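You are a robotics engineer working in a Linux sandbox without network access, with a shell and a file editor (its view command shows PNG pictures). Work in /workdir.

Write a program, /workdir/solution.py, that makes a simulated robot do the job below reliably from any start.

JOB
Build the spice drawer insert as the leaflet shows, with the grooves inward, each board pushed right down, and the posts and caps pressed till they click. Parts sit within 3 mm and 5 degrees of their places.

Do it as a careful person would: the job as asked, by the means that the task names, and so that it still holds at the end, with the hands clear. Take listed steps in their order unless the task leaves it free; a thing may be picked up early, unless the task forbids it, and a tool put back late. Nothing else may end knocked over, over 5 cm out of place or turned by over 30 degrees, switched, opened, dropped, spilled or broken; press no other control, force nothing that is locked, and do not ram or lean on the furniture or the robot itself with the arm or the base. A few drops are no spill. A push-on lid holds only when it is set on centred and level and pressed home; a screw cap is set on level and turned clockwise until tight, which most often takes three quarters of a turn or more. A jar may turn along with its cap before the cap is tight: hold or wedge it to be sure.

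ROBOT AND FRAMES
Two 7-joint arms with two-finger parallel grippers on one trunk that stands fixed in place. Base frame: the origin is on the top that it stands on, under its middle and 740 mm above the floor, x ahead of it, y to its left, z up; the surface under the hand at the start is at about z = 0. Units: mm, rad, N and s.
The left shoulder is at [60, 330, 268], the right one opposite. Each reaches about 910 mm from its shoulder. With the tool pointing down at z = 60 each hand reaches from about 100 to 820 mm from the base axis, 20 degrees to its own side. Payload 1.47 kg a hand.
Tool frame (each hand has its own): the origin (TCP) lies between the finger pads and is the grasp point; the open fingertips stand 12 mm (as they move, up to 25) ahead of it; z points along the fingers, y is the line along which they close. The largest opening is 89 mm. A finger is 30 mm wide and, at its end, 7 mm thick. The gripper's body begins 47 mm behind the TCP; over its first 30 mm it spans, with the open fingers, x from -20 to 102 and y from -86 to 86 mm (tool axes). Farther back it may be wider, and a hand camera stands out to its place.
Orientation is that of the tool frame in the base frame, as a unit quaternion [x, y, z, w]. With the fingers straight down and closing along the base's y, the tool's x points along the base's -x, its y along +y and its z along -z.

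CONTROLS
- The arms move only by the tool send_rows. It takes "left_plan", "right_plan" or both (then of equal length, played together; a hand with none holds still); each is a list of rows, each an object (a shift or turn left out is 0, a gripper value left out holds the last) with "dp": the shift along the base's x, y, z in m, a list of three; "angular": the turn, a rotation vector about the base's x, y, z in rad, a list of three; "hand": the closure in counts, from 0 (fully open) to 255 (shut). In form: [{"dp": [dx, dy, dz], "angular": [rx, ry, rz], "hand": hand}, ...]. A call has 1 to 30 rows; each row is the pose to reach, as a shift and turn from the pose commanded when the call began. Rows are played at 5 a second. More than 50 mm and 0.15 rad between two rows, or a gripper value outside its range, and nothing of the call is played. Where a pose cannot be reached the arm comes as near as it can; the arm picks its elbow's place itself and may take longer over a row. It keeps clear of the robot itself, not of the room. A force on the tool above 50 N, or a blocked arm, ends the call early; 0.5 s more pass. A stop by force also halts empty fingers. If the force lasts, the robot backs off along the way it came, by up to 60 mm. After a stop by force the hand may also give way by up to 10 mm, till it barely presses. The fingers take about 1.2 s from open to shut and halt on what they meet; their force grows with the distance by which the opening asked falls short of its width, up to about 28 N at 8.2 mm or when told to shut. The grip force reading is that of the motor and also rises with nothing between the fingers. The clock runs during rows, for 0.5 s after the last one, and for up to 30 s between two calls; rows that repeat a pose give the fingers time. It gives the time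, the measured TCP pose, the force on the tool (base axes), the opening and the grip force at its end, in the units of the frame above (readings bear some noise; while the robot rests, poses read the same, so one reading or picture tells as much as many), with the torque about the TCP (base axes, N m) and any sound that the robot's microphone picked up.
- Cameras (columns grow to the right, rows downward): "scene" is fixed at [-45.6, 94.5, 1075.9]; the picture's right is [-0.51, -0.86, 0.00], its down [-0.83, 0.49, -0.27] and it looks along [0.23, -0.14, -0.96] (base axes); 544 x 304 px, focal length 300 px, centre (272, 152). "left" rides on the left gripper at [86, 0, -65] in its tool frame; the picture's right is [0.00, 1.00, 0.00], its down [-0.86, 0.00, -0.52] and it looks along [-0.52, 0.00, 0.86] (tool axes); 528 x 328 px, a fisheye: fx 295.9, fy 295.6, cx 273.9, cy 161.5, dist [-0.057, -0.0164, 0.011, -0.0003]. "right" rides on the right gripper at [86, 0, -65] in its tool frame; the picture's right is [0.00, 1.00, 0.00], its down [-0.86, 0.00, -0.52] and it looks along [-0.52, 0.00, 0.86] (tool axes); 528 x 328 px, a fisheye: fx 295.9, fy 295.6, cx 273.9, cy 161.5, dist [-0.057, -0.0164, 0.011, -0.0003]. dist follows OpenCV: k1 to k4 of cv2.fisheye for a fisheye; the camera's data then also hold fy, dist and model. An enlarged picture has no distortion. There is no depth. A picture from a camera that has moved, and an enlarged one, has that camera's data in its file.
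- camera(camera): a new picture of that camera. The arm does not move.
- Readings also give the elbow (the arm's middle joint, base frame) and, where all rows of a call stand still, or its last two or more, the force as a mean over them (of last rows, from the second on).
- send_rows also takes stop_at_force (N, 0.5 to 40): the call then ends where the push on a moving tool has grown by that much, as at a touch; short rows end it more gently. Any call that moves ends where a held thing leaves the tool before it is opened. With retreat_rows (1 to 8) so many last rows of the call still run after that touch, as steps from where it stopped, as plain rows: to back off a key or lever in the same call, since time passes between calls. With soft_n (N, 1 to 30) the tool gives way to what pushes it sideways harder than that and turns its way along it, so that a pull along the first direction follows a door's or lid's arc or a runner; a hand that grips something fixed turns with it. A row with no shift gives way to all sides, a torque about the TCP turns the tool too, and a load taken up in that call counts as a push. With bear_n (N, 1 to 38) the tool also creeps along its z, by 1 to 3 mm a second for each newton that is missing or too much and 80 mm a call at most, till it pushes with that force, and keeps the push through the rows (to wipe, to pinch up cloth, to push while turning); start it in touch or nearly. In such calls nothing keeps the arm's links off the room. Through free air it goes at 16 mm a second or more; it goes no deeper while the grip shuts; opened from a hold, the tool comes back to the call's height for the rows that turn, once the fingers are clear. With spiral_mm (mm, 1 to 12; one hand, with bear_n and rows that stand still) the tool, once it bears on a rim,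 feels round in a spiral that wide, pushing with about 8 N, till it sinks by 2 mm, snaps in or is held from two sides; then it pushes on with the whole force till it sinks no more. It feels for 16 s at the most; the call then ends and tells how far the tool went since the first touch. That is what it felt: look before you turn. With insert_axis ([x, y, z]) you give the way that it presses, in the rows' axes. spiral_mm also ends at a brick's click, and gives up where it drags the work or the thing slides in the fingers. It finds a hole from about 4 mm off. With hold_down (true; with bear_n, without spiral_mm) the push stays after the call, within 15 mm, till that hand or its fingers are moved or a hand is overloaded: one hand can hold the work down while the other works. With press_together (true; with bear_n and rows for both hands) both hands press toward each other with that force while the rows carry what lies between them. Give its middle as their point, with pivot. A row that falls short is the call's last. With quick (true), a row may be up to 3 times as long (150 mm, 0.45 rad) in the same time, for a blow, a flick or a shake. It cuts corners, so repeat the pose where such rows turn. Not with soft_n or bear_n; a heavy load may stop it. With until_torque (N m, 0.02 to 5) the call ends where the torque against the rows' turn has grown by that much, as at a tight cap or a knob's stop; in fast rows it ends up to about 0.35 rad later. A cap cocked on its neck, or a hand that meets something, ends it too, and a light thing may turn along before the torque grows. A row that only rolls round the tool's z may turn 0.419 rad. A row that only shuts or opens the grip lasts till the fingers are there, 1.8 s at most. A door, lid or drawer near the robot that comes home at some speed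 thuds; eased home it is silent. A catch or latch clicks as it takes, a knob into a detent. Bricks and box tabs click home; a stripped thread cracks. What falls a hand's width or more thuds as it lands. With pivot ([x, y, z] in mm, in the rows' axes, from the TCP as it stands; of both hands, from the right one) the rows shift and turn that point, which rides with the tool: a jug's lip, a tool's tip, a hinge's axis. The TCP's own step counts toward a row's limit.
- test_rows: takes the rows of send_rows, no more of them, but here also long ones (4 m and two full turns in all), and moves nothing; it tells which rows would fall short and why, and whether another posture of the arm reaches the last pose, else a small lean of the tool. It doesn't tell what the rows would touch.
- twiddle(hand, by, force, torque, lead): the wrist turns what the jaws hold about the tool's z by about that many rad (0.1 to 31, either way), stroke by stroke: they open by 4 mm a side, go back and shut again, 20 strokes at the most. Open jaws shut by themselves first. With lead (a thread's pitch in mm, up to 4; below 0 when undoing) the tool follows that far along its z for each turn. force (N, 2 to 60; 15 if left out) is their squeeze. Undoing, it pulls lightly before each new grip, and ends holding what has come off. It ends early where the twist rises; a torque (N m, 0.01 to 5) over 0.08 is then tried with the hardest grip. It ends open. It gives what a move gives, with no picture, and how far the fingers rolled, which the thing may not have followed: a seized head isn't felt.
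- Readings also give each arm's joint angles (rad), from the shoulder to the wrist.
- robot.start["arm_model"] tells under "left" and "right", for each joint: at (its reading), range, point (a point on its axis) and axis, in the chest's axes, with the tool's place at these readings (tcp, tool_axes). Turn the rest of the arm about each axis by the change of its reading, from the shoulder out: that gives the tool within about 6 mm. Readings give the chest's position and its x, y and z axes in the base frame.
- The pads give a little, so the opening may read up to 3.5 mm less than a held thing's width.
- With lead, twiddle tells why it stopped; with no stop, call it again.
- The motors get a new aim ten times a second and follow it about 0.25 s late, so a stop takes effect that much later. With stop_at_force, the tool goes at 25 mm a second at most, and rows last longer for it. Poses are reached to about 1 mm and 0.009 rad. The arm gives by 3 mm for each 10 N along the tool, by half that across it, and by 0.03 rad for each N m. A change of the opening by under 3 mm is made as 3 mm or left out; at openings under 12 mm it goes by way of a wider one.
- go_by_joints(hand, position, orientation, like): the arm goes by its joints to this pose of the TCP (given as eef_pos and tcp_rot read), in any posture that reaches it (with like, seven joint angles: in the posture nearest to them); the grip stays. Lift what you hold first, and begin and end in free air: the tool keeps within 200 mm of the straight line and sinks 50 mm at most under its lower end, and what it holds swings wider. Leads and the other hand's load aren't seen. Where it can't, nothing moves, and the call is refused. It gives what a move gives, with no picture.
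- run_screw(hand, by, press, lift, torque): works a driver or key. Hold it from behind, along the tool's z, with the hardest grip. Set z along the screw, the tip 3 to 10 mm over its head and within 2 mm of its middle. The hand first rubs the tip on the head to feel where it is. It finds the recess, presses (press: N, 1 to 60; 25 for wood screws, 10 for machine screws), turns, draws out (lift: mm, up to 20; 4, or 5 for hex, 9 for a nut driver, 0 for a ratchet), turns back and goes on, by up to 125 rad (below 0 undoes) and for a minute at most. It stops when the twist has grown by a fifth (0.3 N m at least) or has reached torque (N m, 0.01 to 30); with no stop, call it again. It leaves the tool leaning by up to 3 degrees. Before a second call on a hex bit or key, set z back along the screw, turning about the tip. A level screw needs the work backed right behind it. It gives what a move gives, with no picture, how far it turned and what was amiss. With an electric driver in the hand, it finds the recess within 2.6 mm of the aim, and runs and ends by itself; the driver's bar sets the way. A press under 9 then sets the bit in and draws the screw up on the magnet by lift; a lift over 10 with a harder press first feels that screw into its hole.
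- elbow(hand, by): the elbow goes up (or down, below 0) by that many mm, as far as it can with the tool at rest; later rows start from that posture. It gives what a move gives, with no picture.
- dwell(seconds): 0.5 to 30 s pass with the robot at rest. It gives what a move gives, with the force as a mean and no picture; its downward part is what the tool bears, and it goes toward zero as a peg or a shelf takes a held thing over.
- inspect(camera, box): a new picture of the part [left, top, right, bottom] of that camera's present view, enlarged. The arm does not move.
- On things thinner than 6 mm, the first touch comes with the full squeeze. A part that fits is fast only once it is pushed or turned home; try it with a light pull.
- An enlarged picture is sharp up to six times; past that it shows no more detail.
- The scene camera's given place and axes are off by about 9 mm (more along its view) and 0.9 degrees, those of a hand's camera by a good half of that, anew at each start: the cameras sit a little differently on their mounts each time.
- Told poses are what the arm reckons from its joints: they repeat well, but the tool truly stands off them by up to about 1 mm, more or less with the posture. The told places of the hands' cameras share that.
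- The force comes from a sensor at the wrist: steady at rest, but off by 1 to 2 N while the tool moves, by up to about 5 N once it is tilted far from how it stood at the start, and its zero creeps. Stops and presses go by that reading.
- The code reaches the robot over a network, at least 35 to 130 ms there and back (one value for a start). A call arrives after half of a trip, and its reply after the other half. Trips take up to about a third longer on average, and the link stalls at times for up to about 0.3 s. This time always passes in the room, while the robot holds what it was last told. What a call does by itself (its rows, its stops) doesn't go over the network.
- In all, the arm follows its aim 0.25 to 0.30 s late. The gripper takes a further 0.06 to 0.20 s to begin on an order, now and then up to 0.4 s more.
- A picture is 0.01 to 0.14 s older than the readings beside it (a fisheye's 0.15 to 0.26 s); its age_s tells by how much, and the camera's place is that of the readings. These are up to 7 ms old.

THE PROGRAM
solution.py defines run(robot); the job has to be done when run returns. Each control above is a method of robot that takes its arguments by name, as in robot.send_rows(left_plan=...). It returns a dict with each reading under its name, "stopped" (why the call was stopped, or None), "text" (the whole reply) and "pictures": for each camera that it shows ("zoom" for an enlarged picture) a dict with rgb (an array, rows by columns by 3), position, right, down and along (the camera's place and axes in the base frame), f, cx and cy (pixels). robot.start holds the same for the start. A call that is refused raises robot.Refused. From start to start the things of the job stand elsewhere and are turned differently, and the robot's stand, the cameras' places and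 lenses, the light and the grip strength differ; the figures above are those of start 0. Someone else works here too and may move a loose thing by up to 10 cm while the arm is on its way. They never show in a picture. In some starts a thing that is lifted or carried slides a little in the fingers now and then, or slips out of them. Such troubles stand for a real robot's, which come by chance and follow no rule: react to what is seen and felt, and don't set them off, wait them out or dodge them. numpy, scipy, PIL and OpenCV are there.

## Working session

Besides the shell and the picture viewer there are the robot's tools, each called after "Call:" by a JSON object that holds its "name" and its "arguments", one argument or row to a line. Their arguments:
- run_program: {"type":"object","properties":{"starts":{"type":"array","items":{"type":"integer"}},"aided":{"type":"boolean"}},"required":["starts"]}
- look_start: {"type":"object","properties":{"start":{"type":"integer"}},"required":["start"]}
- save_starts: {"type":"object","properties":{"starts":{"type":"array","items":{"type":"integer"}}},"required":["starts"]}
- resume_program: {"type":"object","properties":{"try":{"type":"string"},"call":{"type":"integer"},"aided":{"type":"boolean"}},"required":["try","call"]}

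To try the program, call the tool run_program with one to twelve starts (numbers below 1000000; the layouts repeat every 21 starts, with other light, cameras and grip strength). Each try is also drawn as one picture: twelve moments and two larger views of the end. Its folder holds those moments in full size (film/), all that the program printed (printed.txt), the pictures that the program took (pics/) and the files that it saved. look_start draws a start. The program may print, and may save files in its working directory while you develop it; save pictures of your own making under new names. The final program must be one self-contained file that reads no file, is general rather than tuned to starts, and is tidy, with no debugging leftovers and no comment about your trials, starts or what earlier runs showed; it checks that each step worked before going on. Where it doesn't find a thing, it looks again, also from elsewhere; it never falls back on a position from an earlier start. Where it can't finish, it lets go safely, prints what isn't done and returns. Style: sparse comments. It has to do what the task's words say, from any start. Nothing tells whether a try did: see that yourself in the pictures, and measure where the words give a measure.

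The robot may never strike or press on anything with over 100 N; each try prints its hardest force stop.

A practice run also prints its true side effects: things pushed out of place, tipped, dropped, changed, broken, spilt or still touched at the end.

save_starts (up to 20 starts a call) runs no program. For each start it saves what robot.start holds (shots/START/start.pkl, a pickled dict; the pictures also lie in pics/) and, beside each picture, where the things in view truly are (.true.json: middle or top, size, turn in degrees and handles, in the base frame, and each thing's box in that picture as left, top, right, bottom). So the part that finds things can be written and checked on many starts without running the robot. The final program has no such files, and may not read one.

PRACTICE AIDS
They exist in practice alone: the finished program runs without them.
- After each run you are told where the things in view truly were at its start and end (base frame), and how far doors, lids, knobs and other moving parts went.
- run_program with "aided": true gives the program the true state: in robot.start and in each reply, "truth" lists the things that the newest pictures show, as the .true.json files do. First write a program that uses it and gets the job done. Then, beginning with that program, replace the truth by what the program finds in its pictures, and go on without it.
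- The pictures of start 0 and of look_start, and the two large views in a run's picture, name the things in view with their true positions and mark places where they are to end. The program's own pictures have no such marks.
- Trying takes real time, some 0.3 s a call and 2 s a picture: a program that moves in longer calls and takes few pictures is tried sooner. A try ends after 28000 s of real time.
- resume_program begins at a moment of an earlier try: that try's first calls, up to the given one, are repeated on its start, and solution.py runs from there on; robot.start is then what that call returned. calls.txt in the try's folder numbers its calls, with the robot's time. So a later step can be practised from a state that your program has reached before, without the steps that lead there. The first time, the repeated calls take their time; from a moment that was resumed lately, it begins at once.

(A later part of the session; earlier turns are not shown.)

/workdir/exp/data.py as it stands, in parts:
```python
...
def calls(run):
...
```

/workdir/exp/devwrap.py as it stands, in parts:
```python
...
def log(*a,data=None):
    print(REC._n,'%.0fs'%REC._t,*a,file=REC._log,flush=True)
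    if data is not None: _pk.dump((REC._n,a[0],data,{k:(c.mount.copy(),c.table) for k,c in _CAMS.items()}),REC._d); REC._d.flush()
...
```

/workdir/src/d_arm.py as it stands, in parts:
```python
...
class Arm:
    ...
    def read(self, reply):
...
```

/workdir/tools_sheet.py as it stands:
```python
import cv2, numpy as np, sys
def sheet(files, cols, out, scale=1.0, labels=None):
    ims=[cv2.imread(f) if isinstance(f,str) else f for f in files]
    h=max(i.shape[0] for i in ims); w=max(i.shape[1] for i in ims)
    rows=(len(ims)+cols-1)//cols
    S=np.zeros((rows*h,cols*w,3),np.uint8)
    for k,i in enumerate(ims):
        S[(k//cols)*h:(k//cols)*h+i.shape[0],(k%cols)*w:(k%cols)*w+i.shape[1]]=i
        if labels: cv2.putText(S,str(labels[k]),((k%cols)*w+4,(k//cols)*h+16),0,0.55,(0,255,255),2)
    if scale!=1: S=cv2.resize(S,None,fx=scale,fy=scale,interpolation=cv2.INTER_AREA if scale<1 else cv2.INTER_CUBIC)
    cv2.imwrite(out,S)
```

```bash
cd /workdir && cat src/c_stray.py src/e_room.py exp/devwrap.py sub.py lg.sh ar.sh rs.sh
```

```text
# ---------------------------------------------------------------- boards that have fallen

def box_edges(half, counts):
    """Points along a box's edges, the edges' directions, and the signs of the two faces that meet there."""
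    rows = []
    for (axis, count), s, t in itertools.product(enumerate(counts), (1, -1), (1, -1)):
        along, signs = np.eye(3)[axis], np.insert((s, t), axis, 0)
        rows += [((signs + along * ((2 * k + 1) / count - 1)) * half, along, signs) for k in range(count)]
    return np.array(rows).transpose(1, 0, 2)


class Traces:
    """The edges in a view that belong to none of the known boxes, as vectors at twice the angle of their normals."""

    def __init__(self, view, known):
        self.view, self.known = view, known + view.blockers
        P = np.concatenate([apply(T, box_edges(half, (1.5 * half).astype(int))[0]) for T, half in self.known])
        uv = view.px(P[~hidden(view.eye, P, self.known, -1)])
        self.free = np.ones(view.rgb.shape[:2], np.float32)
        self.free[tuple(uv[view.inside(uv)].round().astype(int).T[::-1])] = 0
        self.free = cv2.erode(self.free, np.ones((4, 4)))
        self.tones = np.log(view['colour'] + 0.04) @ np.array([[0.3, 0.5, 0.2], [1.5, -1.5, 0], [0, 1.5, -1.5]]).T
        dy, dx = np.gradient(cv2.GaussianBlur(self.tones, (0, 0), 0.5), axis=(0, 1))
        strength = np.hypot(norm(dx), norm(dy)) + 1e-6
        ridge = self.free * (strength / cv2.dilate(strength, np.ones((3, 3)))) ** 6 / (strength ** 2 + 0.045 ** 2)
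        edges = np.dstack([ridge * (dx * dx - dy * dy).sum(2), ridge * 2 * (dx * dy).sum(2), self.free]).astype(np.float32)
        self.maps = {sharp: cv2.GaussianBlur(edges, (0, 0), blur) * np.float32((gain, gain, 1))
                     for sharp, blur, gain in ((True, 0.7, 2), (False, 2, 4))}

    def support(self, P, along, sharp=False):
        """How well edges at the points that run that way fit, and how much each point counts."""
        uv = self.view.px(P)
        t = self.view.px(P + along) - uv
        u, v = np.moveaxis(t / (norm(t)[..., None] + 1e-9), -1, 0)
        a, b, free = np.moveaxis(self.view.sample(self.maps[sharp], uv), -1, 0)
        shown = self.view.inside(uv, 3)
        return shown * np.clip(a * (v * v - u * u) - 2 * b * u * v, -0.5, 1), shown * (0.4 + 0.6 * free)

    def segments(self):
        """Long straight edges of wood, as the pairs of points where their ends' rays meet the table."""
        view, found = self.view, []
        P = grid(around(frame(view.eye - view.cam[:3, 2] * view.eye[2] / min(view.cam[2, 2], -0.5)), 250), 1.0, 0.0)
        uv = view.px(P)
        wanted = cv2.dilate(view.sample(view['wood'], uv), np.ones((7, 7))) * view.sample(self.free, uv) * view.inside(uv, 4)
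        tones = view.sample(self.tones, uv)
        for tone in (60 * tones[..., 0] + 170, 100 * tones[..., 2] + 90):
            lines = cv2.createLineSegmentDetector(scale=0.6).detect(np.clip(tone, 0, 255).astype(np.uint8))[0]
            for a, b in np.reshape([] if lines is None else lines, (-1, 2, 2)):
                u, v = np.linspace(a, b, 12).clip(0, min(P.shape[:2]) - 1).astype(int).T
                if norm(b - a) > 40 and wanted[v, u].mean() > 0.55:
                    found.append(P[0, 0] + np.c_[[a, b], (0, 0)])
        return found


def spot_edges(traces, relief):
    """Straight edges in space that the views agree on and that stand clear of the relief, the best first."""
    heights, share, found = np.arange(2, 125, 5.0), np.linspace(0.05, 0.95, 8)[:, None], []
    for trace in traces:
        eye = trace.view.eye
        for ends in trace.segments():
            a, b = (end + np.outer(heights / eye[2], eye - end) for end in ends)
            i, j = np.nonzero(np.abs(np.subtract.outer(heights, heights)) < 0.5 * norm(ends[1] - ends[0]))
            step = (b[j] - a[i])[:, None]
            P = a[i, None] + share * step
            fits, weights = sum(np.array(other.support(P, step / 100)).sum(2) * (other is not trace) for other in traces)
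            scores = fits / (weights + 6)
            k = scores.argmax()
            if scores[k] > 0.3 and (relief.depths(P[k], 2) < 0).mean() > 0.4:
                found.append((scores[k] * norm(step[k, 0]) ** 0.5, a[i[k]], b[j[k]]))
    edges = []
    for _, a, b in sorted(found, key=lambda f: -f[0]):
        if not any(norm(np.cross([a - c, b - c], d - c)).max() < 4 * norm(d - c) for c, d in edges):
            edges.append((a, b))
    return edges


def lengthwise(middle, x):
    """The frame that has its x that way and its y level."""
    x = x / norm(x)
    y = np.cross((0, 0, 1), x) / norm(x[:2])
    return frame(middle, np.c_[x, y, np.cross(x, y)])


class Slab:
    """The shape of a board about its middle, by which it is found in any attitude."""

    def __init__(self, board):
        self.board, self.half = board, board.body[0][1]
        self.P, self.along, self.signs = box_edges(self.half, (10, 0, 4))
        self.face = grid((-0.9, 0.91, -0.7, 0.71), 0.45, 0.0)[..., (0, 2, 1)].reshape(-1, 3) * self.half

    def rate(self, traces, poses, sharp=False):
        """How well the views show the board at each of the poses; all but the first only count as near that one."""
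        R, p = np.swapaxes(poses[:, :3, :3], 1, 2), poses[:, None, :3, 3]
        P, along, face = self.P @ R + p, self.along @ R, self.face @ R + p
        total, weight = np.zeros((2, *P.shape[:2]))
        for trace in traces:
            view, (fits, counts) = trace.view, trace.support(P, along, sharp)
            shown = (((view.eye - p) @ poses[:, :3, :3] - self.P) * self.signs).max(2) > 0
            if sharp:
                shown &= ~hidden(view.eye, P[0], trace.known, -2)
            uv = view.px(face)
            bare = (view.sample(view['table'], uv) * view.inside(uv)).mean(1, keepdims=True)
            total, weight = total + shown * (fits - 2 * bare * counts), weight + shown * counts
        rims = [self.signs[:, axis] == s for axis in (2, 0) for s in (1, -1)]
        return np.dot((0.3, 0.3, 0.2, 0.2), [total[:, k].sum(1) / (weight[:, k].sum(1) + k.sum() / 3) for k in rims])

    def refine(self, traces, T, spread=(3, 3, 3, 100, 25, 25)):
        """The best rating near the pose, and where it is."""
        random = np.random.default_rng(0)
        for k in range(10):
            line = lengthwise(T[:3, 3], T[:3, 0])
            steps = random.normal(size=(100, 6)) * spread * 0.75 ** k * (np.arange(100) > 0)[:, None]
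            scores = self.rate(traces, np.array([line @ twist(v) for v in steps]) @ inv(line) @ T, k > 2)
            T = line @ twist(steps[scores.argsort()[-5:]].mean(0)) @ inv(line) @ T
        return self.rate(traces, T[None], True)[0], T

    def guess(self, traces, a, b):
        """The best rating and pose of the board with one of its long edges on the line from a to b."""
        line, play = lengthwise((a + b) / 2, b - a), max(self.half[0] - norm(b - a) / 2, 0) + 8
        poses = np.array([line @ frame(R=rot('x', roll)) @ frame(self.half * (0, side, -1)) for roll in range(-135, 136, 9) for side in (1, -1)])
        poses = np.concatenate([frame(line[:3, 0] * shift) @ poses for shift in np.arange(-play, play + 1, 4)])
        traces = sorted(traces, key=lambda trace: norm(trace.view.px(line[:3, 3]) - trace.view.c))[:7]
        scores = self.rate(traces, poses) - (poses[:, 2, 3] - np.abs(poses[:, 2, :3]) @ self.half < -5)
        return scores.max(), poses[scores.argmax()], traces

    def slots(self, traces, T):
        """How well the views that face the board show its slots."""
        P, total = np.array([(x + dx, 0, self.board.slotted * z) for x in self.board.slots for dx in (3, -3) for z in (7, 12, 17, 22)]), 0
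        for trace in traces:
            eye = apply(inv(T), trace.view.eye)
            fits = trace.support(apply(T, P + (0, np.sign(eye[1]) * self.half[1], 0)), T[:3, 2])[0]
            total += fits.clip(0).sum() * ramp(abs(eye[1]) / norm(eye), 0.25, 0.5)
        return total

    def spot(self, traces, edges):
        """The rating and the pose of the board that shows best on any of the edges."""
        guesses = sorted((self.guess(traces, *edge) for edge in edges[:16]), key=lambda guess: -guess[0])
        found = [(*self.refine(close, T), close) for _, T, close in guesses[:5]]
        found = [(rating, T, close) for rating, T, close in found if inside(apply(T, 0.8 * self.face), close[0].known).mean() < 0.2]
        log('spot', self.board.name, len(edges), [round(float(f[0]), 2) for f in found])
        if not found:
            return 0, None
        _, T, close = max(found, key=lambda f: f[0])
        rating, T = self.refine(close, T, (2, 1.5, 1.5, 50, 12, 12))
        log('slots', [round(float(self.slots(traces, Q)), 1) for Q in (T, T @ frame(R=rot('x', 180)))] if self.board.slots else '')
        T = max((T, T @ frame(R=rot('x', 180))), key=lambda Q: 3 * Q[2, 2] + (self.slots(traces, Q) if self.board.slots else 0))
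        return rating, T @ inv(self.board.body[0][0])


class Fallen:
    """A board that lies astray: steep, and then taken by its faces, or flat, and then taken by its long edges.

    Its frame lies under the middle of the board as the jaws will set it straight, with x along it.
    """
    hands, turns, rest = dict(left=0, right=1), [np.eye(4)], frame((0, 0, 8))

    def __init__(self, board, T):
        self.board, self.name, self.width = board, board.name, board.width
        middle, half = board.body[0]
        line = lengthwise(apply(T, middle[:3, 3]), T[:3, 0])
        tilted = inv(line) @ T @ middle
        roll = np.degrees(np.arctan2(tilted[2, 1], tilted[1, 1]))
        quarters, reach = round(roll / 90), np.abs(tilted[2, :3]) @ half
        self.flat, self.square = quarters % 2 == 1, abs(wrap(roll, 90)) < 8
        self.inverted = abs(quarters) == 2 and bool(board.slots)
        under = frame((0, 0, reach if self.flat else board.height - reach))
        self.pose, self.body = line @ inv(under), [(under @ tilted, half)]
        quarters *= self.flat or self.inverted
        self.straight = frame((0, 0, half[1 if self.flat else 2]), rot('x', 90 * quarters)) @ inv(middle)

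    def grasps(self):
        _, y, z = skin(self.body, 2).T
        depths = ((0, -5), (1, 0.5)) if self.flat else ((0, z.max() - 26), (2, z.max() - 17), (5, z.max() - 11))
        grasps = []
        for (cost, tips), x, yaw, lean, room in itertools.product(depths, np.linspace(-1, 1, 9), (0, 180), (0, 15, -15, 30), (16, 9)):
            span = y[z > tips]
            width = np.ptp(span)
            tool = moved(low_pinch(x * (self.board.length / 2 - 14), yaw, lean, tip_reach(width)), 0, span.min() + width / 2, tips - 1.5)
            grasps.append(Grasp(cost + abs(x) + abs(lean) / 6 + 16 / room, tool, width, width + room, max(width - self.width - 1, 0)))
        return grasps

    def measure(self, view, T, known):
        slab, traces, middle = Slab(self.board), [Traces(view, known)], T @ self.body[0][0]
        before, (rating, Q) = slab.rate(traces, middle[None], True)[0], slab.refine(traces, middle, (2, 3, 0, 0, 0, 15))
        log('measure', round(before, 2), round(rating, 2), gap(middle, Q))
        return None if max(before, rating) < 0.12 else Q @ inv(self.body[0][0]) if rating > before + 0.05 else T


def astray(board, T):
    kind = Fallen(board, T)
    return Thing(kind, kind.pose)


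def resting(kind, T):
    """What a part is once it has been set down in that pose."""
    if not isinstance(kind, Fallen):
        return Thing(kind, T)
    T = T @ inv(kind.rest) @ kind.straight
    return astray(kind.board, T) if kind.flat or kind.inverted else Thing(kind.board, T, doubt=-5)


# ---------------------------------------------------------------- room to move

ROOM = (-320, 960, -1000, 800)
POLE, WALL, TALL = (-15, 0), -790.0, 900.0
NECK = [box((-55, -40, 0), (25, 40, 85)), box((-60, -35, 85), (74, 35, 115)), box((-160, -25, 100), (0, 25, 900))]
MARGINS = (2, 6, 12)


def floor_map(views, kind, P):
    """The highest value that any of the views shows at each point, and which points show at all."""
    values = np.array([np.where(view.shows(P, 3), view.sample(view[kind], view.px(P)), -1) for view in views]).max(0)
    return np.maximum(values, 0).astype(np.float32), values >= 0


def spot_leaflet(views, base):
    """The frame in the middle of the foot of the leaflet's stand, with x pointing behind it, or None."""
    T = None
    for res, yaws in ((6.0, np.arange(-60, 61, 4)), (3.0, np.arange(-3, 3.5, 0.75))):
        P = grid((0, 800, -800, 440) if T is None else around(T, 260), res, 2.0)
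        table, seen = floor_map(views, 'table', P)
        seen &= ~within(base, P, 156, 116) & (np.abs(P[..., 0] - 300) < 350)
        cores = [rect(res, 70, res, y) for y in (-140, 0, 140)] + [rect(25, 200, 25)]
        rims = [rect(1.5 * res, 210, -1.5 * res)] + [rect(20, res, 20, s * (210 + res)) for s in (1, -1)]
        found = match(1 - table, seen, P, cores, rims, yaws + (0 if T is None else yaw_of(T)), 50)
        if not found:
            return T
        T = found[0][1]
    return T


def ground_heights(arms, views=(), base=None):
    """Heights of the wall, the robot's feet and, as far as the views show them, the table's edge, the racks and the leaflet."""
    P = grid(ROOM, 2.0, 0.0)
    heights = np.zeros(P.shape[:2], np.float32)
    if views:
        Q = grid(TABLE, 4.0, 5.0) + (1, 1, 0)
        table, seen = floor_map(views, 'table', Q)
        racks = (table < 0.5) & (floor_map(views, 'wood', Q)[0] > 0.5) & ~within(base, Q, 156, 116)
        racks = cv2.morphologyEx(racks.repeat(2, 0).repeat(2, 1).astype(np.uint8), cv2.MORPH_OPEN, np.ones((3, 3)))
        heights[(TABLE[2] - ROOM[2]) // 2:, (TABLE[0] - ROOM[0]) // 2:][:racks.shape[0], :racks.shape[1]] = 20 * racks
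        beyond = (table.sum(0) < 0.3 * seen.sum(0)) & (Q[0, :, 0] < 0)
        heights[P[..., 0] < Q[0, beyond, 0].max(initial=TABLE[0])] = -1
        leaflet = spot_leaflet(views, base)
        if leaflet is not None:
            under = within(leaflet @ frame((97, 0, 0)), P, 99, 214)
            heights[under] = np.clip(12 + 1.75 * apply(inv(leaflet), P[under])[:, 0], 10, 268)
    for arm in arms:
        heights[norm(P[..., :2] - arm.shoulder[:2]) < 63] = 180
    heights[norm(P[..., :2] - POLE) < 52] = 90
    heights[(norm(P[..., :2] - POLE) < 24) | (P[..., 1] < WALL)] = TALL
    return heights


class Relief:
    """The heights of all that stands on the table, widened by each of the margins."""

    def __init__(self, ground, boxes):
        tops, level = np.zeros_like(ground), [np.abs(T[2, :3]).max() > 0.999 for T, _ in boxes]
        for P in sorted((skin([b], 1000) for b in itertools.compress(boxes, level)), key=lambda P: P[:, 2].max()):
            hull = cv2.convexHull(np.round(8 * (P[:, :2] - ROOM[::2])).astype(np.int32))
            cv2.fillConvexPoly(tops, hull, P[:, 2].max(), shift=4)
        for P in (skin([b], 1.4) for b, is_level in zip(boxes, level) if not is_level):
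            np.maximum.at(tops, self.cells(P, tops), P[:, 2])
        heights = np.maximum(ground, tops)
        self.maps = {m: cv2.dilate(heights, cv2.getStructuringElement(cv2.MORPH_ELLIPSE, (m + 1, m + 1))) for m in MARGINS}

    @staticmethod
    def cells(P, heights):
        return tuple(np.clip(np.round((P[:, 1::-1] - ROOM[2::-2]) / 2).astype(int), 0, np.array(heights.shape) - 1).T)

    def depths(self, P, margin):
        """How far each point would have to rise to be clear."""
        return self.maps[margin][self.cells(P, self.maps[margin])] - P[:, 2]

    def depth(self, P, margin):
        return float(self.depths(P, margin).max())

    def crowding(self, P):
        """A cost for how tight the place of the points is; infinite where they don't fit."""
        return next((cost for margin, cost in zip(MARGINS[::-1], (0, 0.5, 3)) if self.depth(P, margin) < -0.5), np.inf)

    def over(self, poses, points):
        """The poses, raised so that the points of each pass over all that lies between, or None."""
        depths = np.array([[self.depth(P, margin) for margin in (12, 2)] for P in points])
        depths[:2] *= depths[:2] < (np.inf, 300)
        z = [T[2, 3] for T in poses] + np.maximum(np.where(depths[:, 0] < 300, *depths.T) + 15, 0)
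        z = np.maximum(z, np.maximum(np.r_[z[1:], 0], np.r_[0, z[:-1]]) - 10)
        z = np.minimum(np.maximum.accumulate(z), np.maximum.accumulate(z[::-1])[::-1])
        return [at_height(T, height) for T, height in zip(poses, z)] + poses[-1:] if z.max() < 480 else None




# ---- dev wrapper
import pickle as _pk, time as _tm
np.set_printoptions(precision=2, suppress=True, linewidth=220, legacy='1.25')
class _Rec:
    def __init__(s, robot):
        s._r=robot; s.start=robot.start; s.Refused=robot.Refused; s._f=open('calls.pkl','wb'); s._n=0; s._t=0
        s._log=open('log.txt','w'); s._d=open('data.pkl','wb'); s._truth=None
        _pk.dump(('start',{},s._pack(robot.start)),s._f)
    def _pack(s,r):
        r=dict(r); r['pictures']={k:dict(p,rgb=cv2.imencode('.png',p['rgb'])[1]) for k,p in (r.get('pictures') or {}).items()}
        return r
    def __getattr__(s,name):
        fn=getattr(s._r,name)
        def call(**kw):
            s._n+=1
            try: r=fn(**kw)
            except s.Refused as e:
                _pk.dump((name,kw,str(e)),s._f); s._f.flush(); log('refused',name,e); raise
            s._t=r.get('t',s._t); s._truth=r.get('truth') or s._truth
            if r.get('stopped') and 'as much as was asked' not in r['stopped']: log('STOP',r['stopped'])
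            for l in r['text'].split('\n'):
                if name!='test_rows' and ('heard' in l or 'leant' in l or 'out of reach' in l): log('   ',l)
            _pk.dump((name,kw,s._pack(r)),s._f); s._f.flush()
            return r
        return call
def log(*a,data=None):
    print(REC._n,'%.0fs'%REC._t,*a,file=REC._log,flush=True)
    if data is not None: _pk.dump((REC._n,a[0],data,{k:(c.mount.copy(),c.table) for k,c in _CAMS.items()}),REC._d); REC._d.flush()
_CAMS={}
_init=Arm.__init__
def _arm_init(self,robot,name): _init(self,robot,name); _CAMS[name]=self.camera
Arm.__init__=_arm_init
_run=run
def run(robot):
    global REC
    REC=_Rec(robot); t=_tm.time(); c=_tm.process_time()
    try: _run(REC)
    finally: log('real %.0f s, cpu %.0f s'%(_tm.time()-t,_tm.process_time()-c))
import base64 as _b64, zlib as _zl
_KINDS=[STANDING,LYING,CAP,*BOARDS]
def _things(l): return [(-1-BOARDS.index(t.kind.board),t.pose@t.kind.body[0][0]@inv(t.kind.board.body[0][0])) if isinstance(t.kind,Fallen) else (_KINDS.index(t.kind),t.pose) for t in l]
def _thing(k,T): return astray(BOARDS[-1-k],T) if k<0 else Thing(_KINDS[k],T)
def _state(job):
    return dict(n=REC._n,settled=job.settled,base=job.base,ground=job.ground,loose=_things(job.loose),fitted=_things(job.fitted),doubt=job.fitted[-1].doubt if job.fitted else 0,trail=job.trail,
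        arms=[dict(camera=dict(a.camera.__dict__),**{k:getattr(a,k) for k in ('offset','looks','aim','parked','pose','shoulder')}) for a in job.arms])
_step=Job.step
def _ck(self,*a):
    if not any(x.load for x in self.arms) and len(self.fitted)<len(STEPS):
        open('ck_%d.txt'%REC._n,'wb').write(_b64.b64encode(_zl.compress(_pk.dumps(_state(self)))))
    if len(self.fitted)<len(STEPS): log('STEP',len(self.fitted),STEPS[len(self.fitted)][0].name)
    return _step(self,*a)
Job.step=_ck
if 'RESUME' in globals():
    def _prep(self):
        s=_pk.loads(_zl.decompress(_b64.b64decode(RESUME[min(RESUME,key=lambda t:abs(t-REC.start.get('t',0)))]))); REC._n=s['n']
        self.base,self.ground=s['base'],s['ground']; self.settled=s.get('settled',s['base'])
        self.loose=[_thing(k,T) for k,T in s['loose']]; self.fitted=[Thing(_KINDS[k],T) for k,T in s['fitted']]
        if self.fitted: self.fitted[-1].doubt=s.get('doubt',3*(s['n']==1025))
        self.trail=s.get('trail',[])
        for a,d in zip(self.arms,s['arms']): a.camera.__dict__.update(d.pop('camera')); a.__dict__.update(d)
        _pk.dump(('skip',s['n'],None),REC._f)
    _build=Job.build
    def _b(self): _prep(self); self.ready=True; _build(self)
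    Job.build=_b
    _init2=Arm.__init__
    def _arm_init2(self,robot,name):
        robot.start.setdefault('arm_model',{k:{'point':[[0,0,0]]} for k in ('left','right')}); robot.start.setdefault('chest position',[0,0,0])
        _init2(self,robot,name)
    Arm.__init__=_arm_init2
_look=Arm.look
def _look2(arm):
    v=_look(arm); tr=REC._truth
    if arm.load and tr:
        T=v.tool@arm.load.pose; k=arm.load.kind; c=apply(T@k.body[0][0],(0,0,0))
        t=min(tr,key=lambda t:norm(np.array(t['centre'])-c)); d=np.array(t['centre'])-c
        if norm(d)<40: log('held',k.name,np.round(d@v.tool[:3,:3]).astype(int),'yaw',round(wrap(t['yaw']-yaw_of(T),90)),'tilt',t['tilt'])
    return v
Arm.look=_look2
def sub(f,a,b,n=1):
    f='/workdir/src/'+f; s=open(f).read(); assert s.count(a)==n,(f,a,s.count(a)); open(f,'w').write(s.replace(a,b))
def block(f,a,b,new):
    f='/workdir/src/'+f; s=open(f).read(); assert s.count(a)==1,(f,a,s.count(a)); i=s.index(a); j=s.index(b,i) if b else len(s); open(f,'w').write(s[:i]+new+s[j:])
A,B,C,D,E,F='a_core.py b_see.py c_parts.py d_arm.py e_room.py f_job.py'.split()
#!/bin/bash
# lg.sh run [grep -v pattern]   (run may be a glob)
for d in /workdir/runs/$1/; do echo "== $(basename $d)"; grep -E '^[0-9]+ [0-9]+s' $d/log.txt | grep -vE "${2:-XXXX}" | grep -v 'as far as the arm can: row 1$' | sed -E 's/array//g; s/ +/ /g' | cut -c1-200; done
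#!/bin/bash
# ar.sh run pattern before after [count]: log lines around a pattern
./lg.sh $1 "${6:-XXXX}" | grep -m${5:-1} -B$3 -A$4 -E "$2" | sed -E 's/^([0-9]+) [0-9]+s /\1 /; s/\(\(/(/; s/\)\)/)/' | cut -c1-130
#!/bin/bash
# rs.sh extra.py|- run:call ... : build a solution that resumes at those checkpoints
cd /workdir; x=$1; shift; [ $x = - ] && x=; python exp/mkres.py $@ && ./mk.sh $x tmp/resume.py
```

```bash
cd /workdir && ls runs | tail -30; cat tmp/q1.py tmp/e1.py tmp/show.py tmp/c1.py; cat exp/data.py
```

```text
049_start48
049_start49
049_start50
049_start51
049_start57
049_start58
050_start50
051_start50
052_start44
053_start58
054_start50
055_start50
056_start50
057_start44
058_start50
059_start58
060_start46
061_start51
062_start52
062_start53
062_start54
062_start55
062_start56
062_start59
062_start60
062_start61
062_start70
062_start71
062_start78
062_start79
exec(open('/workdir/exp/data.py').read())
cs=calls(glob.glob('runs/'+sys.argv[1])[0])
for n in range(int(sys.argv[2]),int(sys.argv[3])+1):
    c=cs[n]
    if c[0] in('test_rows',): continue
    r=c[2]
    if not isinstance(r,dict): print(n,c[0],r); continue
    for a in ('left','right'):
        if a+'_plan' in c[1] or c[1].get('hand')==a or c[1].get('camera')==a:
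            p=c[1].get(a+'_plan')
            T=frame(r[a+'_eef_pos'],Rotation.from_quat(r[a+'_tcp_rot']).as_matrix())
            print(n,c[0],a,len(p) if p else '',p[-1].get('hand','') if p else '',{k:v for k,v in c[1].items() if 'plan' not in k and k not in('camera','hand','box','like','orientation')},r[a+'_eef_pos'],np.round(wrist_angles(T)),'F',r[a+'_ft_force'],'T',r[a+'_wrist_torque'],'w',r[a+'_grip_width'],(r.get('stopped') or '')[:70],[l for l in r['text'].split('\n') if 'heard' in l])
exec(open('/workdir/exp/data.py').read())
cs=calls(glob.glob('runs/'+sys.argv[1])[0])
for n in map(int,sys.argv[2:]):
    while not (isinstance(cs[n][2],dict) and cs[n][2].get('truth')): n-=1
    print(n)
    for t in cs[n][2]['truth']: print('  ',{k:v for k,v in t.items() if k!='box'})
exec(open('/workdir/exp/data.py').read())
# show.py run n n n ... : pictures at or before these calls
cs=calls(glob.glob('runs/'+sys.argv[1])[0]); ims=[]
for n in map(int,sys.argv[2:]):
    while cs[n][0] not in ('camera','inspect'): n-=1
    p=list(cs[n][2]['pictures'].values())[0]; im=cv2.imdecode(p['rgb'],1)[...,::-1].copy()
    im=cv2.resize(im,(round(im.shape[1]*328/im.shape[0]),328)); cv2.putText(im,str(n),(5,15),0,0.5,(0,255,255),1); ims.append(im)
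rows=[[]]
for im in ims:
    if sum(i.shape[1] for i in rows[-1])+im.shape[1]>1600: rows.append([])
    rows[-1].append(im)
W=max(sum(i.shape[1] for i in r) for r in rows)
cv2.imwrite('tmp/s.png',np.vstack([np.hstack(r+[np.zeros((328,W-sum(i.shape[1] for i in r),3),np.uint8)]) for r in rows]))
exec(open('/workdir/exp/data.py').read())
ims=[]
for run,ns in (('062_start70',(1950,2126,2167,2289,2363,2405,2486)),('062_start60',(1521,1572,1623,1764)),('062_start53',(1478,)),('062_start61',(954,))):
    cs=calls('runs/'+run); R={r[0]:r for r in records('runs/'+run) if r[1]=='examine'}
    for n in ns:
        _,_,(k,T,seen),m=R[n]; v=view_at(cs,n,m)
        tr=[t for t in v.truth if 'cap' in t['name'] and t['centre'][2]<40]
        st=[Q for _,Q in CAP.spot(v,around(T,65),T[2,3],1,1.0,(yaw_of(T),))]
        Q=st[0] if st else T
        o=silhouette('shade',CAP.shape,apply(inv(Q),v.eye)); Q2,sh=fit([v],o,Q,(0,1),(4,2.5,1.5,0.8))
        print(run,n,T[:2,3],Q2[:2,3],round(sh,2),[(t['centre'],t['tilt']) for t in tr])
        im=draw(v,o,Q2); im=cv2.resize(im,(300,300)); cv2.putText(im,f'{run[-2:]} {n}',(4,16),0,0.5,(255,255,255)); ims.append(im)
while len(ims)%5: ims.append(0*ims[0])
cv2.imwrite('tmp/s.png',np.vstack([np.hstack(ims[k:k+5]) for k in range(0,len(ims),5)]))
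import sys,glob,pickle,time,os
sys.path.insert(0,'/workdir')
for _f in sorted(glob.glob('/workdir/src/*.py')): exec(compile(open(_f).read(),_f,'exec'))
from tools_sheet import sheet
np.set_printoptions(precision=2, suppress=True, linewidth=220)
def calls(run):
    f=open(run+'/calls.pkl','rb'); out=[]
    while True:
        try: c=pickle.load(f)
        except Exception: return out
        if c[0]=='skip': out+=[out[0]]*c[1]; continue
        if isinstance(c[2],dict):
            if 'left_grip_width' in c[2]: last=c[2]
            else: c[2].update({k:v for k,v in last.items() if k.startswith(('left_','right_'))})
        out.append(c)
def pic(p): return dict(p,rgb=cv2.imdecode(p['rgb'],1))
def view_of(c,cams):
    n,kw,r=c; cam=kw['camera']; p=r['pictures'].get('zoom') or r['pictures'][cam]
    v=View(pic(p),cams[cam],r[cam+'_grip_width']); v.name=cam; v.truth=r.get('truth'); return v
TAGS='Rcal0 Rcal1 Rcal2 Rcal3 Rcal4 Rlong Rshort Rcap0 Rcap1 Lpost0 Lpost1 Lcal0 Lcal1 Lcal2'.split()
def survey(i):
    cs=calls(f'/workdir/runs/01{2 if i<10 else 3}_start{i}'); out={}; k=-1; cams={'left':Camera(),'right':Camera()}
    for c in cs:
        if c[0]=='camera': k+=1; out[TAGS[k]]=view_of(c,cams); out[TAGS[k]].zooms=[]
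        if c[0]=='inspect': out[TAGS[k]].zooms.append(view_of(c,cams))
    return out
def truth(V,name):
    out={}
    for v in V.values():
        for t in v.truth:
            if t['name']==name: out[tuple(t['centre'])]=t
    return list(out.values())
def ortho(v,x0,x1,y0,y1,res,z=0,image=None):
    X,Y=np.meshgrid(np.arange(x1,x0,-res),np.arange(y1,y0,-res),indexing='ij')
    P=np.stack([X,Y,0*X+z],-1); uv=v.px(P)
    return v.sample(v.rgb if image is None else image,uv),v.inside(uv)&~hidden(v.eye,P,v.blockers,2),P
def bgr(im): return np.ascontiguousarray(np.clip(im,0,255).astype(np.uint8)[...,::-1])
def draw(v,outline,T,scale=1,im=None,col=(0,0,255)):
    if im is None: im=cv2.resize(bgr(v.rgb),None,fx=scale,fy=scale,interpolation=cv2.INTER_CUBIC)
    for u in v.px(apply(T,outline.P)):
        if np.abs(u).max()<3000: cv2.circle(im,tuple(np.round(((u+.5)*scale-.5)*16).astype(int)),12,col,-1,cv2.LINE_AA,4)
    return im
def rectified(v,T,w,h,res,tick=1,gain=1.0):
    """picture on plane z=0 of frame T; x right, y up"""
    X,Y=np.meshgrid(np.arange(-w,w,res)+res/2,np.arange(h,-h,-res)-res/2)
    P=apply(T,np.stack([X,Y,0*X],-1)); im=bgr(v.sample(v.rgb,v.px(P))*gain)
    H,W=im.shape[:2]
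    for k in range(-int(w),int(w)+1,tick):
        x=int(round((k+w)/res)); cv2.line(im,(x,H-1),(x,H-(14 if k%5==0 else 6)),(0,255,255) if k else (0,0,255),1)
    for k in range(-int(h),int(h)+1,tick):
        y=int(round((h-k)/res)); cv2.line(im,(0,y),(14 if k%5==0 else 6,y),(0,255,255) if k else (0,0,255),1)
    return im
def profile(v,T,a,b,half=0.5,kind='bright',res=0.05):
    a,b=np.array(a,float),np.array(b,float); L=norm(b-a); u=(b-a)/L; n=np.cross(u,(0,0,1))
    s=np.arange(0,L,res); P=a+s[:,None,None]*u+np.linspace(-half,half,9)[:,None]*n
    y=v.sample(v[kind],v.px(apply(T,P))).mean(1); d=gaussian_filter1d(y,3,order=1)/res
    pk=[k for k in range(1,len(s)-1) if abs(d[k])>=abs(d[k-1]) and abs(d[k])>abs(d[k+1]) and abs(d[k])>0.15*np.abs(d).max()]
    return [(round(float((a+s[k]*u)@u),2),round(float(d[k]),2)) for k in pk]
def log(*a,**k): pass
def records(run):
    f=open(run+'/data.pkl','rb'); out=[]
    while True:
        try: out.append(pickle.load(f))
        except Exception: return out
def view_at(cs,n,mounts):
    while cs[n][0] not in ('camera','inspect'): n-=1
    cams={}
    for k,(m,t) in mounts.items(): cams[k]=Camera(); cams[k].mount=m; cams[k].table=t
    return view_of(cs[n],cams)
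KINDS={'Standing':STANDING,'Lying':LYING,'Cap':CAP}
```

```bash
cd /workdir && cat > tmp/z1.py <<'E'
import re,glob,numpy as np
for d in sorted(glob.glob('runs/049*')+glob.glob('runs/062*')):
    L=open(d+'/log.txt').read().split('\n')
    z=[float(re.findall(r'\[([^\]]*)\]',l)[0].split()[2]) for l in L if ' cal right' in l][-1]
    step=None; last={}; homes=[]
    for l in L:
        w=l.split()
        if len(w)>3 and w[2]=='STEP': step=int(w[3])
        if len(w)>3 and w[2]=='lower' and step is not None: last[step]=float(w[3])
        if len(w)>3 and w[2]=='home': homes.append((w[3],w[-6] if 0 else re.search(r'(-?\d+\.\d) \[',l).group(1)))
    b=[last[k] for k in range(4,13) if k in last]
    print(d[5:],z,'boards',np.round(np.median(b),1),np.round(np.median(b)+z-12,1),'posts',[last.get(k) for k in range(4)],'caps',[last.get(k) for k in range(13,17)],len(homes))
E
python tmp/z1.py
```

```text
Traceback (most recent call last):
  File "/workdir/tmp/z1.py", line 10, in <module>
    if len(w)>3 and w[2]=='home': homes.append((w[3],w[-6] if 0 else re.search(r'(-?\d+\.\d) \[',l).group(1)))
                                                                     ^^^^^^^^^^^^^^^^^^^^^^^^^^^^^^^^^^^^
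AttributeError: 'NoneType' object has no attribute 'group'
```

```bash
cd /workdir && ./lg.sh '062*' | grep -E '==|SETBACK|STOP|real|TROUBLE' | cut -c1-170
```

```text
== 062_start52
930 1036s STOP stopped in row 1 (right hand): the force on the tool passed its limit at 51 N (the readings are from after the stop); the commanded pose is now the measure
930 1036s SETBACK stopped in row 1 (right hand): the force on the tool passed its limit at 51 N (the readings are from after the stop); the commanded pose is now the meas
983 1099s real 1862 s, cpu 39 s
== 062_start53
274 332s SETBACK there is no clear way
408 461s STOP stopped in row 5 (right hand): the held thing left the tool; the commanded pose is now the measured one
408 461s SETBACK a long side slipped out of the fingers
481 575s SETBACK a long side is not where it was
552 692s SETBACK a long side is not where it was
621 810s SETBACK a long side is not where it was
695 940s SETBACK a long side is not where it was
762 1041s STOP stopped in row 4 (left hand): the held thing left the tool; the commanded pose is now the measured one
762 1041s SETBACK a long side slipped out of the fingers
1426 1803s SETBACK the fingers did not close on a cap
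1478 1873s SETBACK a cap is not where it was
1548 1974s real 2986 s, cpu 275 s
== 062_start54
998 1147s real 1905 s, cpu 39 s
== 062_start55
139 186s STOP stopped in row 11 (left hand): the held thing left the tool; the commanded pose is now the measured one
139 186s SETBACK a post slipped out of the fingers
360 488s STOP stopped in row 18 (left hand): the held thing left the tool; the commanded pose is now the measured one
360 488s SETBACK a post slipped out of the fingers
662 803s SETBACK a board found no groove
1181 1388s real 2319 s, cpu 81 s
== 062_start56
295 357s SETBACK the fingers did not close on a post
993 1137s real 1840 s, cpu 52 s
== 062_start59
103 138s STOP stopped in row 16 (left hand): the held thing left the tool; the commanded pose is now the measured one
103 138s SETBACK a post slipped out of the fingers
276 358s STOP stopped in row 12 (left hand): the arm was blocked (arm near the robot's body); the commanded pose is now the measured one
276 358s SETBACK stopped in row 12 (left hand): the arm was blocked (arm near the robot's body); the commanded pose is now the measured one
481 566s STOP stopped in row 1 (right hand): the held thing left the tool; the commanded pose is now the measured one
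481 566s SETBACK a long side slipped out of the fingers
1120 1273s SETBACK the fingers did not close on a cap
1299 1487s real 2315 s, cpu 98 s
== 062_start60
492 599s STOP stopped in row 4 (right hand): the held thing left the tool; the commanded pose is now the measured one
492 599s SETBACK a short side slipped out of the fingers
568 717s SETBACK a short side is not where it was
646 844s SETBACK the fingers met something on the way to a short side
874 1049s SETBACK no short side can be taken
971 1174s STOP stopped in row 5 (right hand): the held thing left the tool; the commanded pose is now the measured one
971 1174s SETBACK a long divider slipped out of the fingers
1336 1599s SETBACK the fingers did not close on a cap
1469 1762s STOP stopped in row 8 (right hand): the held thing left the tool; the commanded pose is now the measured one
1469 1762s SETBACK a cap slipped out of the fingers
1521 1831s SETBACK a cap is not where it was
1572 1900s SETBACK a cap is not where it was
1623 1968s SETBACK a cap is not where it was
1715 2074s SETBACK no cap can be taken
1764 2137s SETBACK a cap is not where it was
1839 2239s real 3312 s, cpu 294 s
== 062_start61
141 185s STOP stopped in row 10 (left hand): the held thing left the tool; the commanded pose is now the measured one
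141 185s SETBACK a post slipped out of the fingers
772 869s STOP stopped in row 4 (right hand): the held thing left the tool; the commanded pose is now the measured one
772 869s SETBACK a short divider slipped out of the fingers
954 1092s SETBACK a cap is not where it was
1136 1311s real 2055 s, cpu 108 s
== 062_start70
181 245s STOP stopped in row 5 (right hand): the held thing left the tool; the commanded pose is now the measured one
181 245s SETBACK a post slipped out of the fingers
223 309s SETBACK a post was not felt on its seat
265 371s SETBACK a post was not felt on its seat
442 610s STOP stopped in row 6 (left hand): the held thing left the tool; the commanded pose is now the measured one
442 610s SETBACK a post slipped out of the fingers
550 750s STOP stopped in row 4 (left hand): the held thing left the tool; the commanded pose is now the measured one
550 750s SETBACK a post slipped out of the fingers
827 1144s SETBACK a post did not go in
875 1216s SETBACK a post did not go in
1028 1377s SETBACK a board did not enter its grooves
1387 1762s SETBACK a board found no groove
1482 1866s SETBACK a board found no groove
1515 1902s SETBACK a board found no groove
1552 1942s SETBACK a board found no groove
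1601 1992s SETBACK a board found no groove
1627 2020s STOP stopped in row 5 (right hand): the held thing left the tool; the commanded pose is now the measured one
1627 2020s SETBACK a short divider slipped out of the fingers
1693 2126s SETBACK a short divider is not where it was
1950 2452s SETBACK a cap is not where it was
2126 2649s SETBACK a cap is not where it was
2167 2711s SETBACK a cap is not where it was
2208 2773s SETBACK a cap is not where it was
2248 2829s SETBACK a cap is not where it was
2322 2906s STOP stopped in row 11 (right hand): the held thing left the tool; the commanded pose is now the measured one
2322 2906s SETBACK a cap slipped out of the fingers
2363 2964s SETBACK a cap is not where it was
2405 3026s SETBACK a cap is not where it was
2446 3084s SETBACK a cap is not where it was
2486 3142s SETBACK a cap is not where it was
2527 3202s SETBACK a cap is not where it was
2527 3202s TROUBLE a cap is not where it was
2531 3210s real 4527 s, cpu 361 s
== 062_start71
188 235s STOP stopped in row 4 (left hand): the held thing left the tool; the commanded pose is now the measured one
188 235s SETBACK a post slipped out of the fingers
1314 1223s SETBACK the right hand cannot get to its place
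1620 1287s SETBACK the right hand cannot get to its place
1795 1456s real 2812 s, cpu 72 s
== 062_start78
299 382s SETBACK there is no clear way
701 791s STOP stopped in row 4 (right hand): the held thing left the tool; the commanded pose is now the measured one
701 791s SETBACK a long divider slipped out of the fingers
1158 1311s STOP stopped in row 1 (right hand): the force on the tool passed its limit at 50 N (the readings are from after the stop); the commanded pose is now the measur
1158 1311s SETBACK stopped in row 1 (right hand): the force on the tool passed its limit at 50 N (the readings are from after the stop); the commanded pose is now the mea
1231 1390s real 2412 s, cpu 76 s
== 062_start79
157 208s SETBACK the fingers did not close on a post
662 779s SETBACK a long divider stuck on its way down
679 798s SETBACK the base is not where it was
1103 1260s real 2186 s, cpu 54 s
```

```bash
cd /workdir && sed -i "s/    if len(w)>3 and w\[2\]=='home':.*/    if len(w)>3 and w[2]=='home': homes.append(l)/; s/^        if len(w)>3 and w\[2\]=='home':.*/        if len(w)>3 and w[2]=='home': homes.append(l)/" tmp/z1.py && python tmp/z1.py; ./ar.sh 062_start52 'passed its limit' 14 12; ./ar.sh 062_start78 'passed its limit' 14 12
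```

```text
049_start42 11.17 boards 0.8 -0.0 posts [1.0, 1.0, 1.7, 0.9] caps [2.3, 1.7, 1.8, 2.4] 2
049_start43 10.67 boards 1.2 -0.1 posts [1.5, 1.0, 1.5, 1.4] caps [2.9, 3.0, 2.5, 2.0] 5
049_start44 11.62 boards 0.3 -0.1 posts [1.2, 2.1, 1.4, 7.1] caps [2.1, 1.4, 2.0, None] 0
049_start45 11.68 boards 0.4 0.1 posts [2.0, 2.6, 1.6, 1.5] caps [1.7, 1.6, 2.1, 2.8] 3
049_start46 11.78 boards 0.1 -0.1 posts [1.3, 1.6, 1.5, 1.5] caps [3.6, 2.5, 2.0, 1.7] 1
049_start47 10.31 boards 1.6 -0.1 posts [1.4, 1.6, 1.7, 1.0] caps [3.8, 3.3, 2.6, 3.0] 9
049_start48 10.42 boards 1.6 0.0 posts [2.0, 1.6, 3.9, 1.5] caps [2.7, 3.5, 3.3, 1.8] 6
049_start49 11.08 boards 0.8 -0.1 posts [1.9, 2.1, 0.7, 0.5] caps [1.4, 3.0, 3.2, 2.4] 2
049_start50 11.17 boards 1.0 0.2 posts [1.3, 1.0, 2.1, 1.5] caps [2.9, 2.5, 2.2, 2.8] 0
049_start51 11.5 boards 0.6 0.1 posts [0.9, 1.9, 1.4, 1.5] caps [2.3, 2.3, 2.0, 2.4] 0
049_start57 11.06 boards 0.6 -0.3 posts [0.3, -0.3, 2.5, 1.7] caps [2.9, 2.4, 2.9, 2.0] 2
049_start58 9.68 boards 2.4 0.1 posts [3.0, 1.3, 1.9, 0.2] caps [4.0, 3.7, 3.6, 3.4] 7
062_start52 12.01 boards 0.0 0.0 posts [-1.3, 1.5, 0.8, -0.3] caps [1.6, 1.5, 2.1, 1.9] 1
062_start53 10.9 boards 1.1 0.0 posts [1.5, 1.2, 1.8, 1.0] caps [2.5, 2.2, 2.4, 2.3] 3
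062_start54 11.59 boards 0.2 -0.2 posts [0.3, 1.2, 1.3, 2.6] caps [2.7, 1.9, 1.9, 2.6] 0
062_start55 11.81 boards 0.3 0.1 posts [2.4, 2.5, 2.0, 2.9] caps [0.0, 2.4, 1.4, -0.0] 2
062_start56 11.64 boards 0.2 -0.2 posts [-0.1, 2.6, 1.0, 2.1] caps [1.7, 2.0, 1.7, 2.5] 0
062_start59 10.4 boards 1.5 -0.1 posts [2.3, 2.1, 1.7, 1.3] caps [2.8, 4.2, 2.8, 3.0] 7
062_start60 11.37 boards 0.5 -0.1 posts [1.0, -0.1, -0.8, 0.8] caps [2.4, 1.6, 3.8, 2.5] 1
062_start61 11.97 boards -0.1 -0.1 posts [-0.8, 1.2, 2.4, 2.4] caps [0.7, 1.6, 1.2, 1.8] 1
062_start70 14.18 boards -1.4 0.8 posts [-2.3, 1.5, 0.1, 0.0] caps [-1.1, 3.5, 0.1, None] 10
062_start71 10.68 boards 1.0 -0.3 posts [1.5, 1.5, 2.4, 2.2] caps [3.0, 2.0, 3.1, 3.2] 3
062_start78 11.03 boards 1.1 0.1 posts [0.6, 0.6, 1.2, 2.2] caps [3.8, 2.2, 2.7, 1.3] 4
062_start79 11.98 boards 0.0 -0.0 posts [-0.1, 1.0, 0.6, -0.0] caps [1.4, 1.5, 1.8, 1.6] 1
916 lower 2.1 [-1. 0.7 0.6] [-0.06 0.05 0. ] False
917 press 96.3 [-3.6 0.3 5.7] False [0.3 0.1]
918 press 95.7 [-3.7 1.2 7.8] False [-0.1 0. ]
919 press 95.6 [-3.9 0.2 12.4] False [-0.1 0.1]
920 press 95.5 [-4.3 0.9 16.5] False [-0.2 0. ]
921 press 95.1 [-3.1 -0.3 19.2] False [-0.1 0.3]
922 press 94.3 [-2.9 0.4 22.4] False [-0.1 0.3]
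923 press 93.4 [-1. -0.7 22.7] False [-0.1 0.3]
924 press 92.5 [-4.1 -1. 26.8] False [-0.1 0.2]
925 press 92.5 [-1.2 -1. 25. ] False [-0.1 0.1]
926 press 92.4 [-4.3 0. 34.1] False [-0.1 0. ]
927 press 92.4 [-4.3 -1.3 35. ] False [-0.1 0. ]
928 press 92.4 [-0.1 -0.5 32.8] False [-0.3 0. ]
929 press 92.3 [-3. 0.2 39.8] False [-0.2 0. ]
930 STOP stopped in row 1 (right hand): the force on the tool passed its limit at 51 N (the readings are from after the stop); the
930 SETBACK stopped in row 1 (right hand): the force on the tool passed its limit at 51 N (the readings are from after the stop); 
932 STEP 16 cap
937 lower 0.9 [0.2 0.7 0.8] [-0.07 0.01 0. ] False
938 press 109.1 [-1.6 0.6 4.8] False [ 0.2 -0.1]
939 press 109.1 [-2.4 1.4 8.8] False [ 0.2 -0.1]
940 press 109.0 [-3.7 -0.4 13.1] False [0.2 0.1]
941 press 108.9 [-3.3 1.2 18.7] False [0.1 0.1]
942 press 108.8 [-2.5 0.3 21.9] False [0. 0.2]
943 press 108.7 [-2.8 0.9 25.5] False [-0.1 0.3]
944 heard: snap
944 press 107.6 [-3.7 0.6 28.4] True [-0.4 0.1]
944 home cap -0.7 28.4 True
1146 held cap [1 0 0] yaw -25 tilt 0
1146 track [-0.08 0.04 0. ] -0.02 0.91
1146 align [-0.4 -0.06 0.38] [1.24 3.22 0.07]
1147 lower 2.2 [0.2 0.3 0.6] [-0.06 0.06 -0.03] False
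1148 press 96.7 [-1.5 -1. 4.7] False [0.1 0.1]
1149 press 96.7 [-3.7 -2.6 9.7] False [0.2 0.1]
1150 press 96.6 [-3.5 -1.7 14.6] False [0.1 0. ]
1151 press 96.5 [-4. -4.1 18.8] False [0.1 0.1]
1152 press 96.4 [-2.7 -2.3 21. ] False [0. 0.]
1153 press 95.7 [-1.2 -2.3 22.4] False [-0.2 -0.1]
1154 press 94.0 [-1.5 -0.5 22.6] False [0. 0.]
1155 press 92.4 [-2.9 -1.3 26.3] False [-0.2 0.1]
1156 press 92.4 [-1.9 -2.1 28.8] False [-0.4 0.1]
1157 press 92.4 [-1.4 -0.7 29.6] False [-0.4 0. ]
1158 STOP stopped in row 1 (right hand): the force on the tool passed its limit at 50 N (the readings are from after the stop); th
1158 SETBACK stopped in row 1 (right hand): the force on the tool passed its limit at 50 N (the readings are from after the stop);
1159 STEP 16 cap
1163 lower 15.6 [-0.2 0. 1. ] [-0.05 0.05 -0.03] False
1167 plan right cap 0 [1.2 0.5 0. ] [500. 60.] [-150. 15. 0.] [-169. 15. -0.]
1172 examine cap 1 ([0.52, 0.28, 0. ]), 0.0)
1177 grip cap 27 26.7 [ 0.24 0.21 -0.2 ] [-0.2 0.2 0.5]
1183 held cap [ 0 0 -1] yaw -23 tilt 0
1183 track [0.5 0.15 0. ] 0.01 0.85
1183 align [ 0.79 0.13 -40.89] [ 1.4 -3.55 0.67]
1187 held cap [ 0 -1 -1] yaw -23 tilt 0
1187 track [-0.13 -0.46 0. ] 0.09 0.83
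1187 align [-0.67 -0.21 0.12] [ 1.88 -3.31 2.13]
```

```bash
cd /workdir && cat > tmp/c2.py <<'E'
exec(open('/workdir/exp/data.py').read())
import re
for d in sorted(glob.glob('runs/*')):
    if not os.path.exists(d+'/log.txt'): continue
    L=open(d+'/log.txt').read().split('\n')
    ns=[int(l.split()[0]) for l in L if 'SETBACK a cap slipped' in l]
    if not ns: continue
    cs=calls(d)
    for n in ns:
        r=cs[n][2]
        if not isinstance(r,dict): print(d,n,'?'); continue
        a='right' if 'right_plan' in cs[n][1] else 'left'
        seen={}
        for c in cs[n:n+110]:
            if isinstance(c[2],dict) and c[0]=='camera':
                for t in c[2].get('truth') or []:
                    if 'cap' in t['name'] and t['centre'][2]<70: seen.setdefault(tuple(t['centre']),t['tilt'])
        print(d[5:],n,r[a+'_eef_pos'],seen)
E
timeout 550 python tmp/c2.py; cat exp/x_drop.py; cat exp/x_late.py
```

```text
041_start13 1026 [449.1, -489.4, 110.0] {}
049_start44 1078 [238.6, -460.8, 109.9] {}
062_start60 1469 [336.2, -406.5, 92.6] {(243.0, -441.0, 8.0): 0, (243.0, -457.0, 8.0): 0, (244.0, -474.0, 8.0): 0}
062_start70 2322 [331.7, -510.6, 200.4] {}


# ---- harness: let go of parts on purpose
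_follow=Arm.follow
DROP={'armed':False,'left':0,'p':0,'ps':0}
def _follow2(arm,path,step=36.0,turn=0.14,hand=None,**o):
    if arm.load and not o and DROP['left']>0 and not isinstance(arm.load.kind,Fallen):
        long=step==36.0 and len(path)>3
        p=(DROP['ps'] if isinstance(arm.load.kind,Small) else DROP['p'])*(1 if long else 0.2)
        if (DROP['armed'] and long) or RNG.random()<p:
            DROP['armed']=False; DROP['left']-=1
            poses=fill([arm.aim]+list(path),step,turn) or [arm.aim]; k=max(1,int(RNG.uniform(0,1)*len(poses)))
            name=arm.load.kind.name; arm.load=None
            if k>20: _follow(arm,poses[:k-20],step,turn); poses=poses[k-20:]; k=20
            rows=arm.rows(poses[:k+3]+[poses[:k+3][-1]])
            for r in rows[arm.name+'_plan'][max(0,k-1):]: r['hand']=round((88.7-min(arm.width+22,88))/0.3495)
            arm.read(arm.robot.send_rows(**rows)); arm.aim=arm.pose
            log('DROPPED',name,k,len(poses),arm.pose[:3,3])
            raise Lost(f'a {name} was let go')
    return _follow(arm,path,step,turn,hand,**o)
Arm.follow=_follow2
_init0=Job.__init__
def _init1(job,robot):
    global RNG
    _init0(job,robot)
    RNG=np.random.default_rng(int(abs(job.left.pose[0,3]*1000+job.right.pose[1,3]*10))+SEED)
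Job.__init__=_init1
SEED=0


# ---- harness: let go of parts over their seats
LATE={'p':0.08,'left':5}
def _letgo(arm,where):
    if arm.load and LATE['left']>0 and RNG2.random()<LATE['p']:
        LATE['left']-=1; name=arm.load.kind.name; arm.load=None
        arm.open_to(min(arm.width+12,88)); log('DROPPED',name,where,arm.pose[:3,3])
        raise Lost(f'a {name} was let go')
def _wrap(name,only=lambda arm: True):
    f=getattr(Job,name)
    def g(job,arm,*a):
        if arm.load and only(arm): _letgo(arm,name)
        return f(job,arm,*a)
    setattr(Job,name,g)
_wrap('sink'); _wrap('slide'); _wrap('rub'); _wrap('align',lambda arm: isinstance(arm.load.kind,Small))
_init5=Job.__init__
def _init6(job,robot):
    global RNG2
    _init5(job,robot)
    RNG2=np.random.default_rng(int(abs(job.left.pose[0,3]*1000+job.right.pose[1,3]*10)))
Job.__init__=_init6
```

```bash
cd /workdir && timeout 250 python tmp/c1.py
```

```text
062_start70 1950 [ 364.13 -639.34] [ 363.95 -639.59] 0.43 [([265.0, -690.0, 8.0], 0), ([179.0, -569.0, 8.0], 0), ([270.0, -570.0, 8.0], 0)]
062_start70 2126 [ 363.99 -639.27] [ 364.81 -638.26] 0.6 []
062_start70 2167 [ 363.14 -640.53] [ 362.31 -639.13] 0.51 []
062_start70 2289 [ 363.68 -640.74] [ 365.19 -638.04] 0.6 []
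062_start70 2363 [ 294.76 -546.05] [ 294.52 -541.68] 0.47 []
062_start70 2405 [ 293.06 -545.37] [ 293.58 -543.12] 0.44 []
062_start70 2486 [ 294.25 -546.11] [ 292.68 -543.94] 0.48 []
062_start60 1521 [ 243.11 -527.8 ] [ 243.11 -527.8 ] 0.0 [([243.0, -457.0, 8.0], 0)]
062_start60 1572 [ 243.02 -543.82] [ 243.02 -543.82] 0.0 [([244.0, -474.0, 8.0], 0)]
062_start60 1623 [ 286.38 -548.78] [ 286.38 -548.78] 0.0 [([248.0, -480.0, 8.0], 0)]
062_start60 1764 [ 290.75 -553.94] [ 290.75 -553.94] 0.0 [([255.0, -491.0, 8.0], 0)]
062_start53 1478 [ 273.09 -551.84] [ 289.76 -526.93] 0.94 [([289.0, -527.0, 8.0], 0)]
062_start61 954 [ 387.74 -630.  ] [ 387.74 -630.  ] 0.0 [([190.0, -655.0, 8.0], 0), ([296.0, -654.0, 8.0], 0), ([474.0, -644.0, 8.0], 0)]
```

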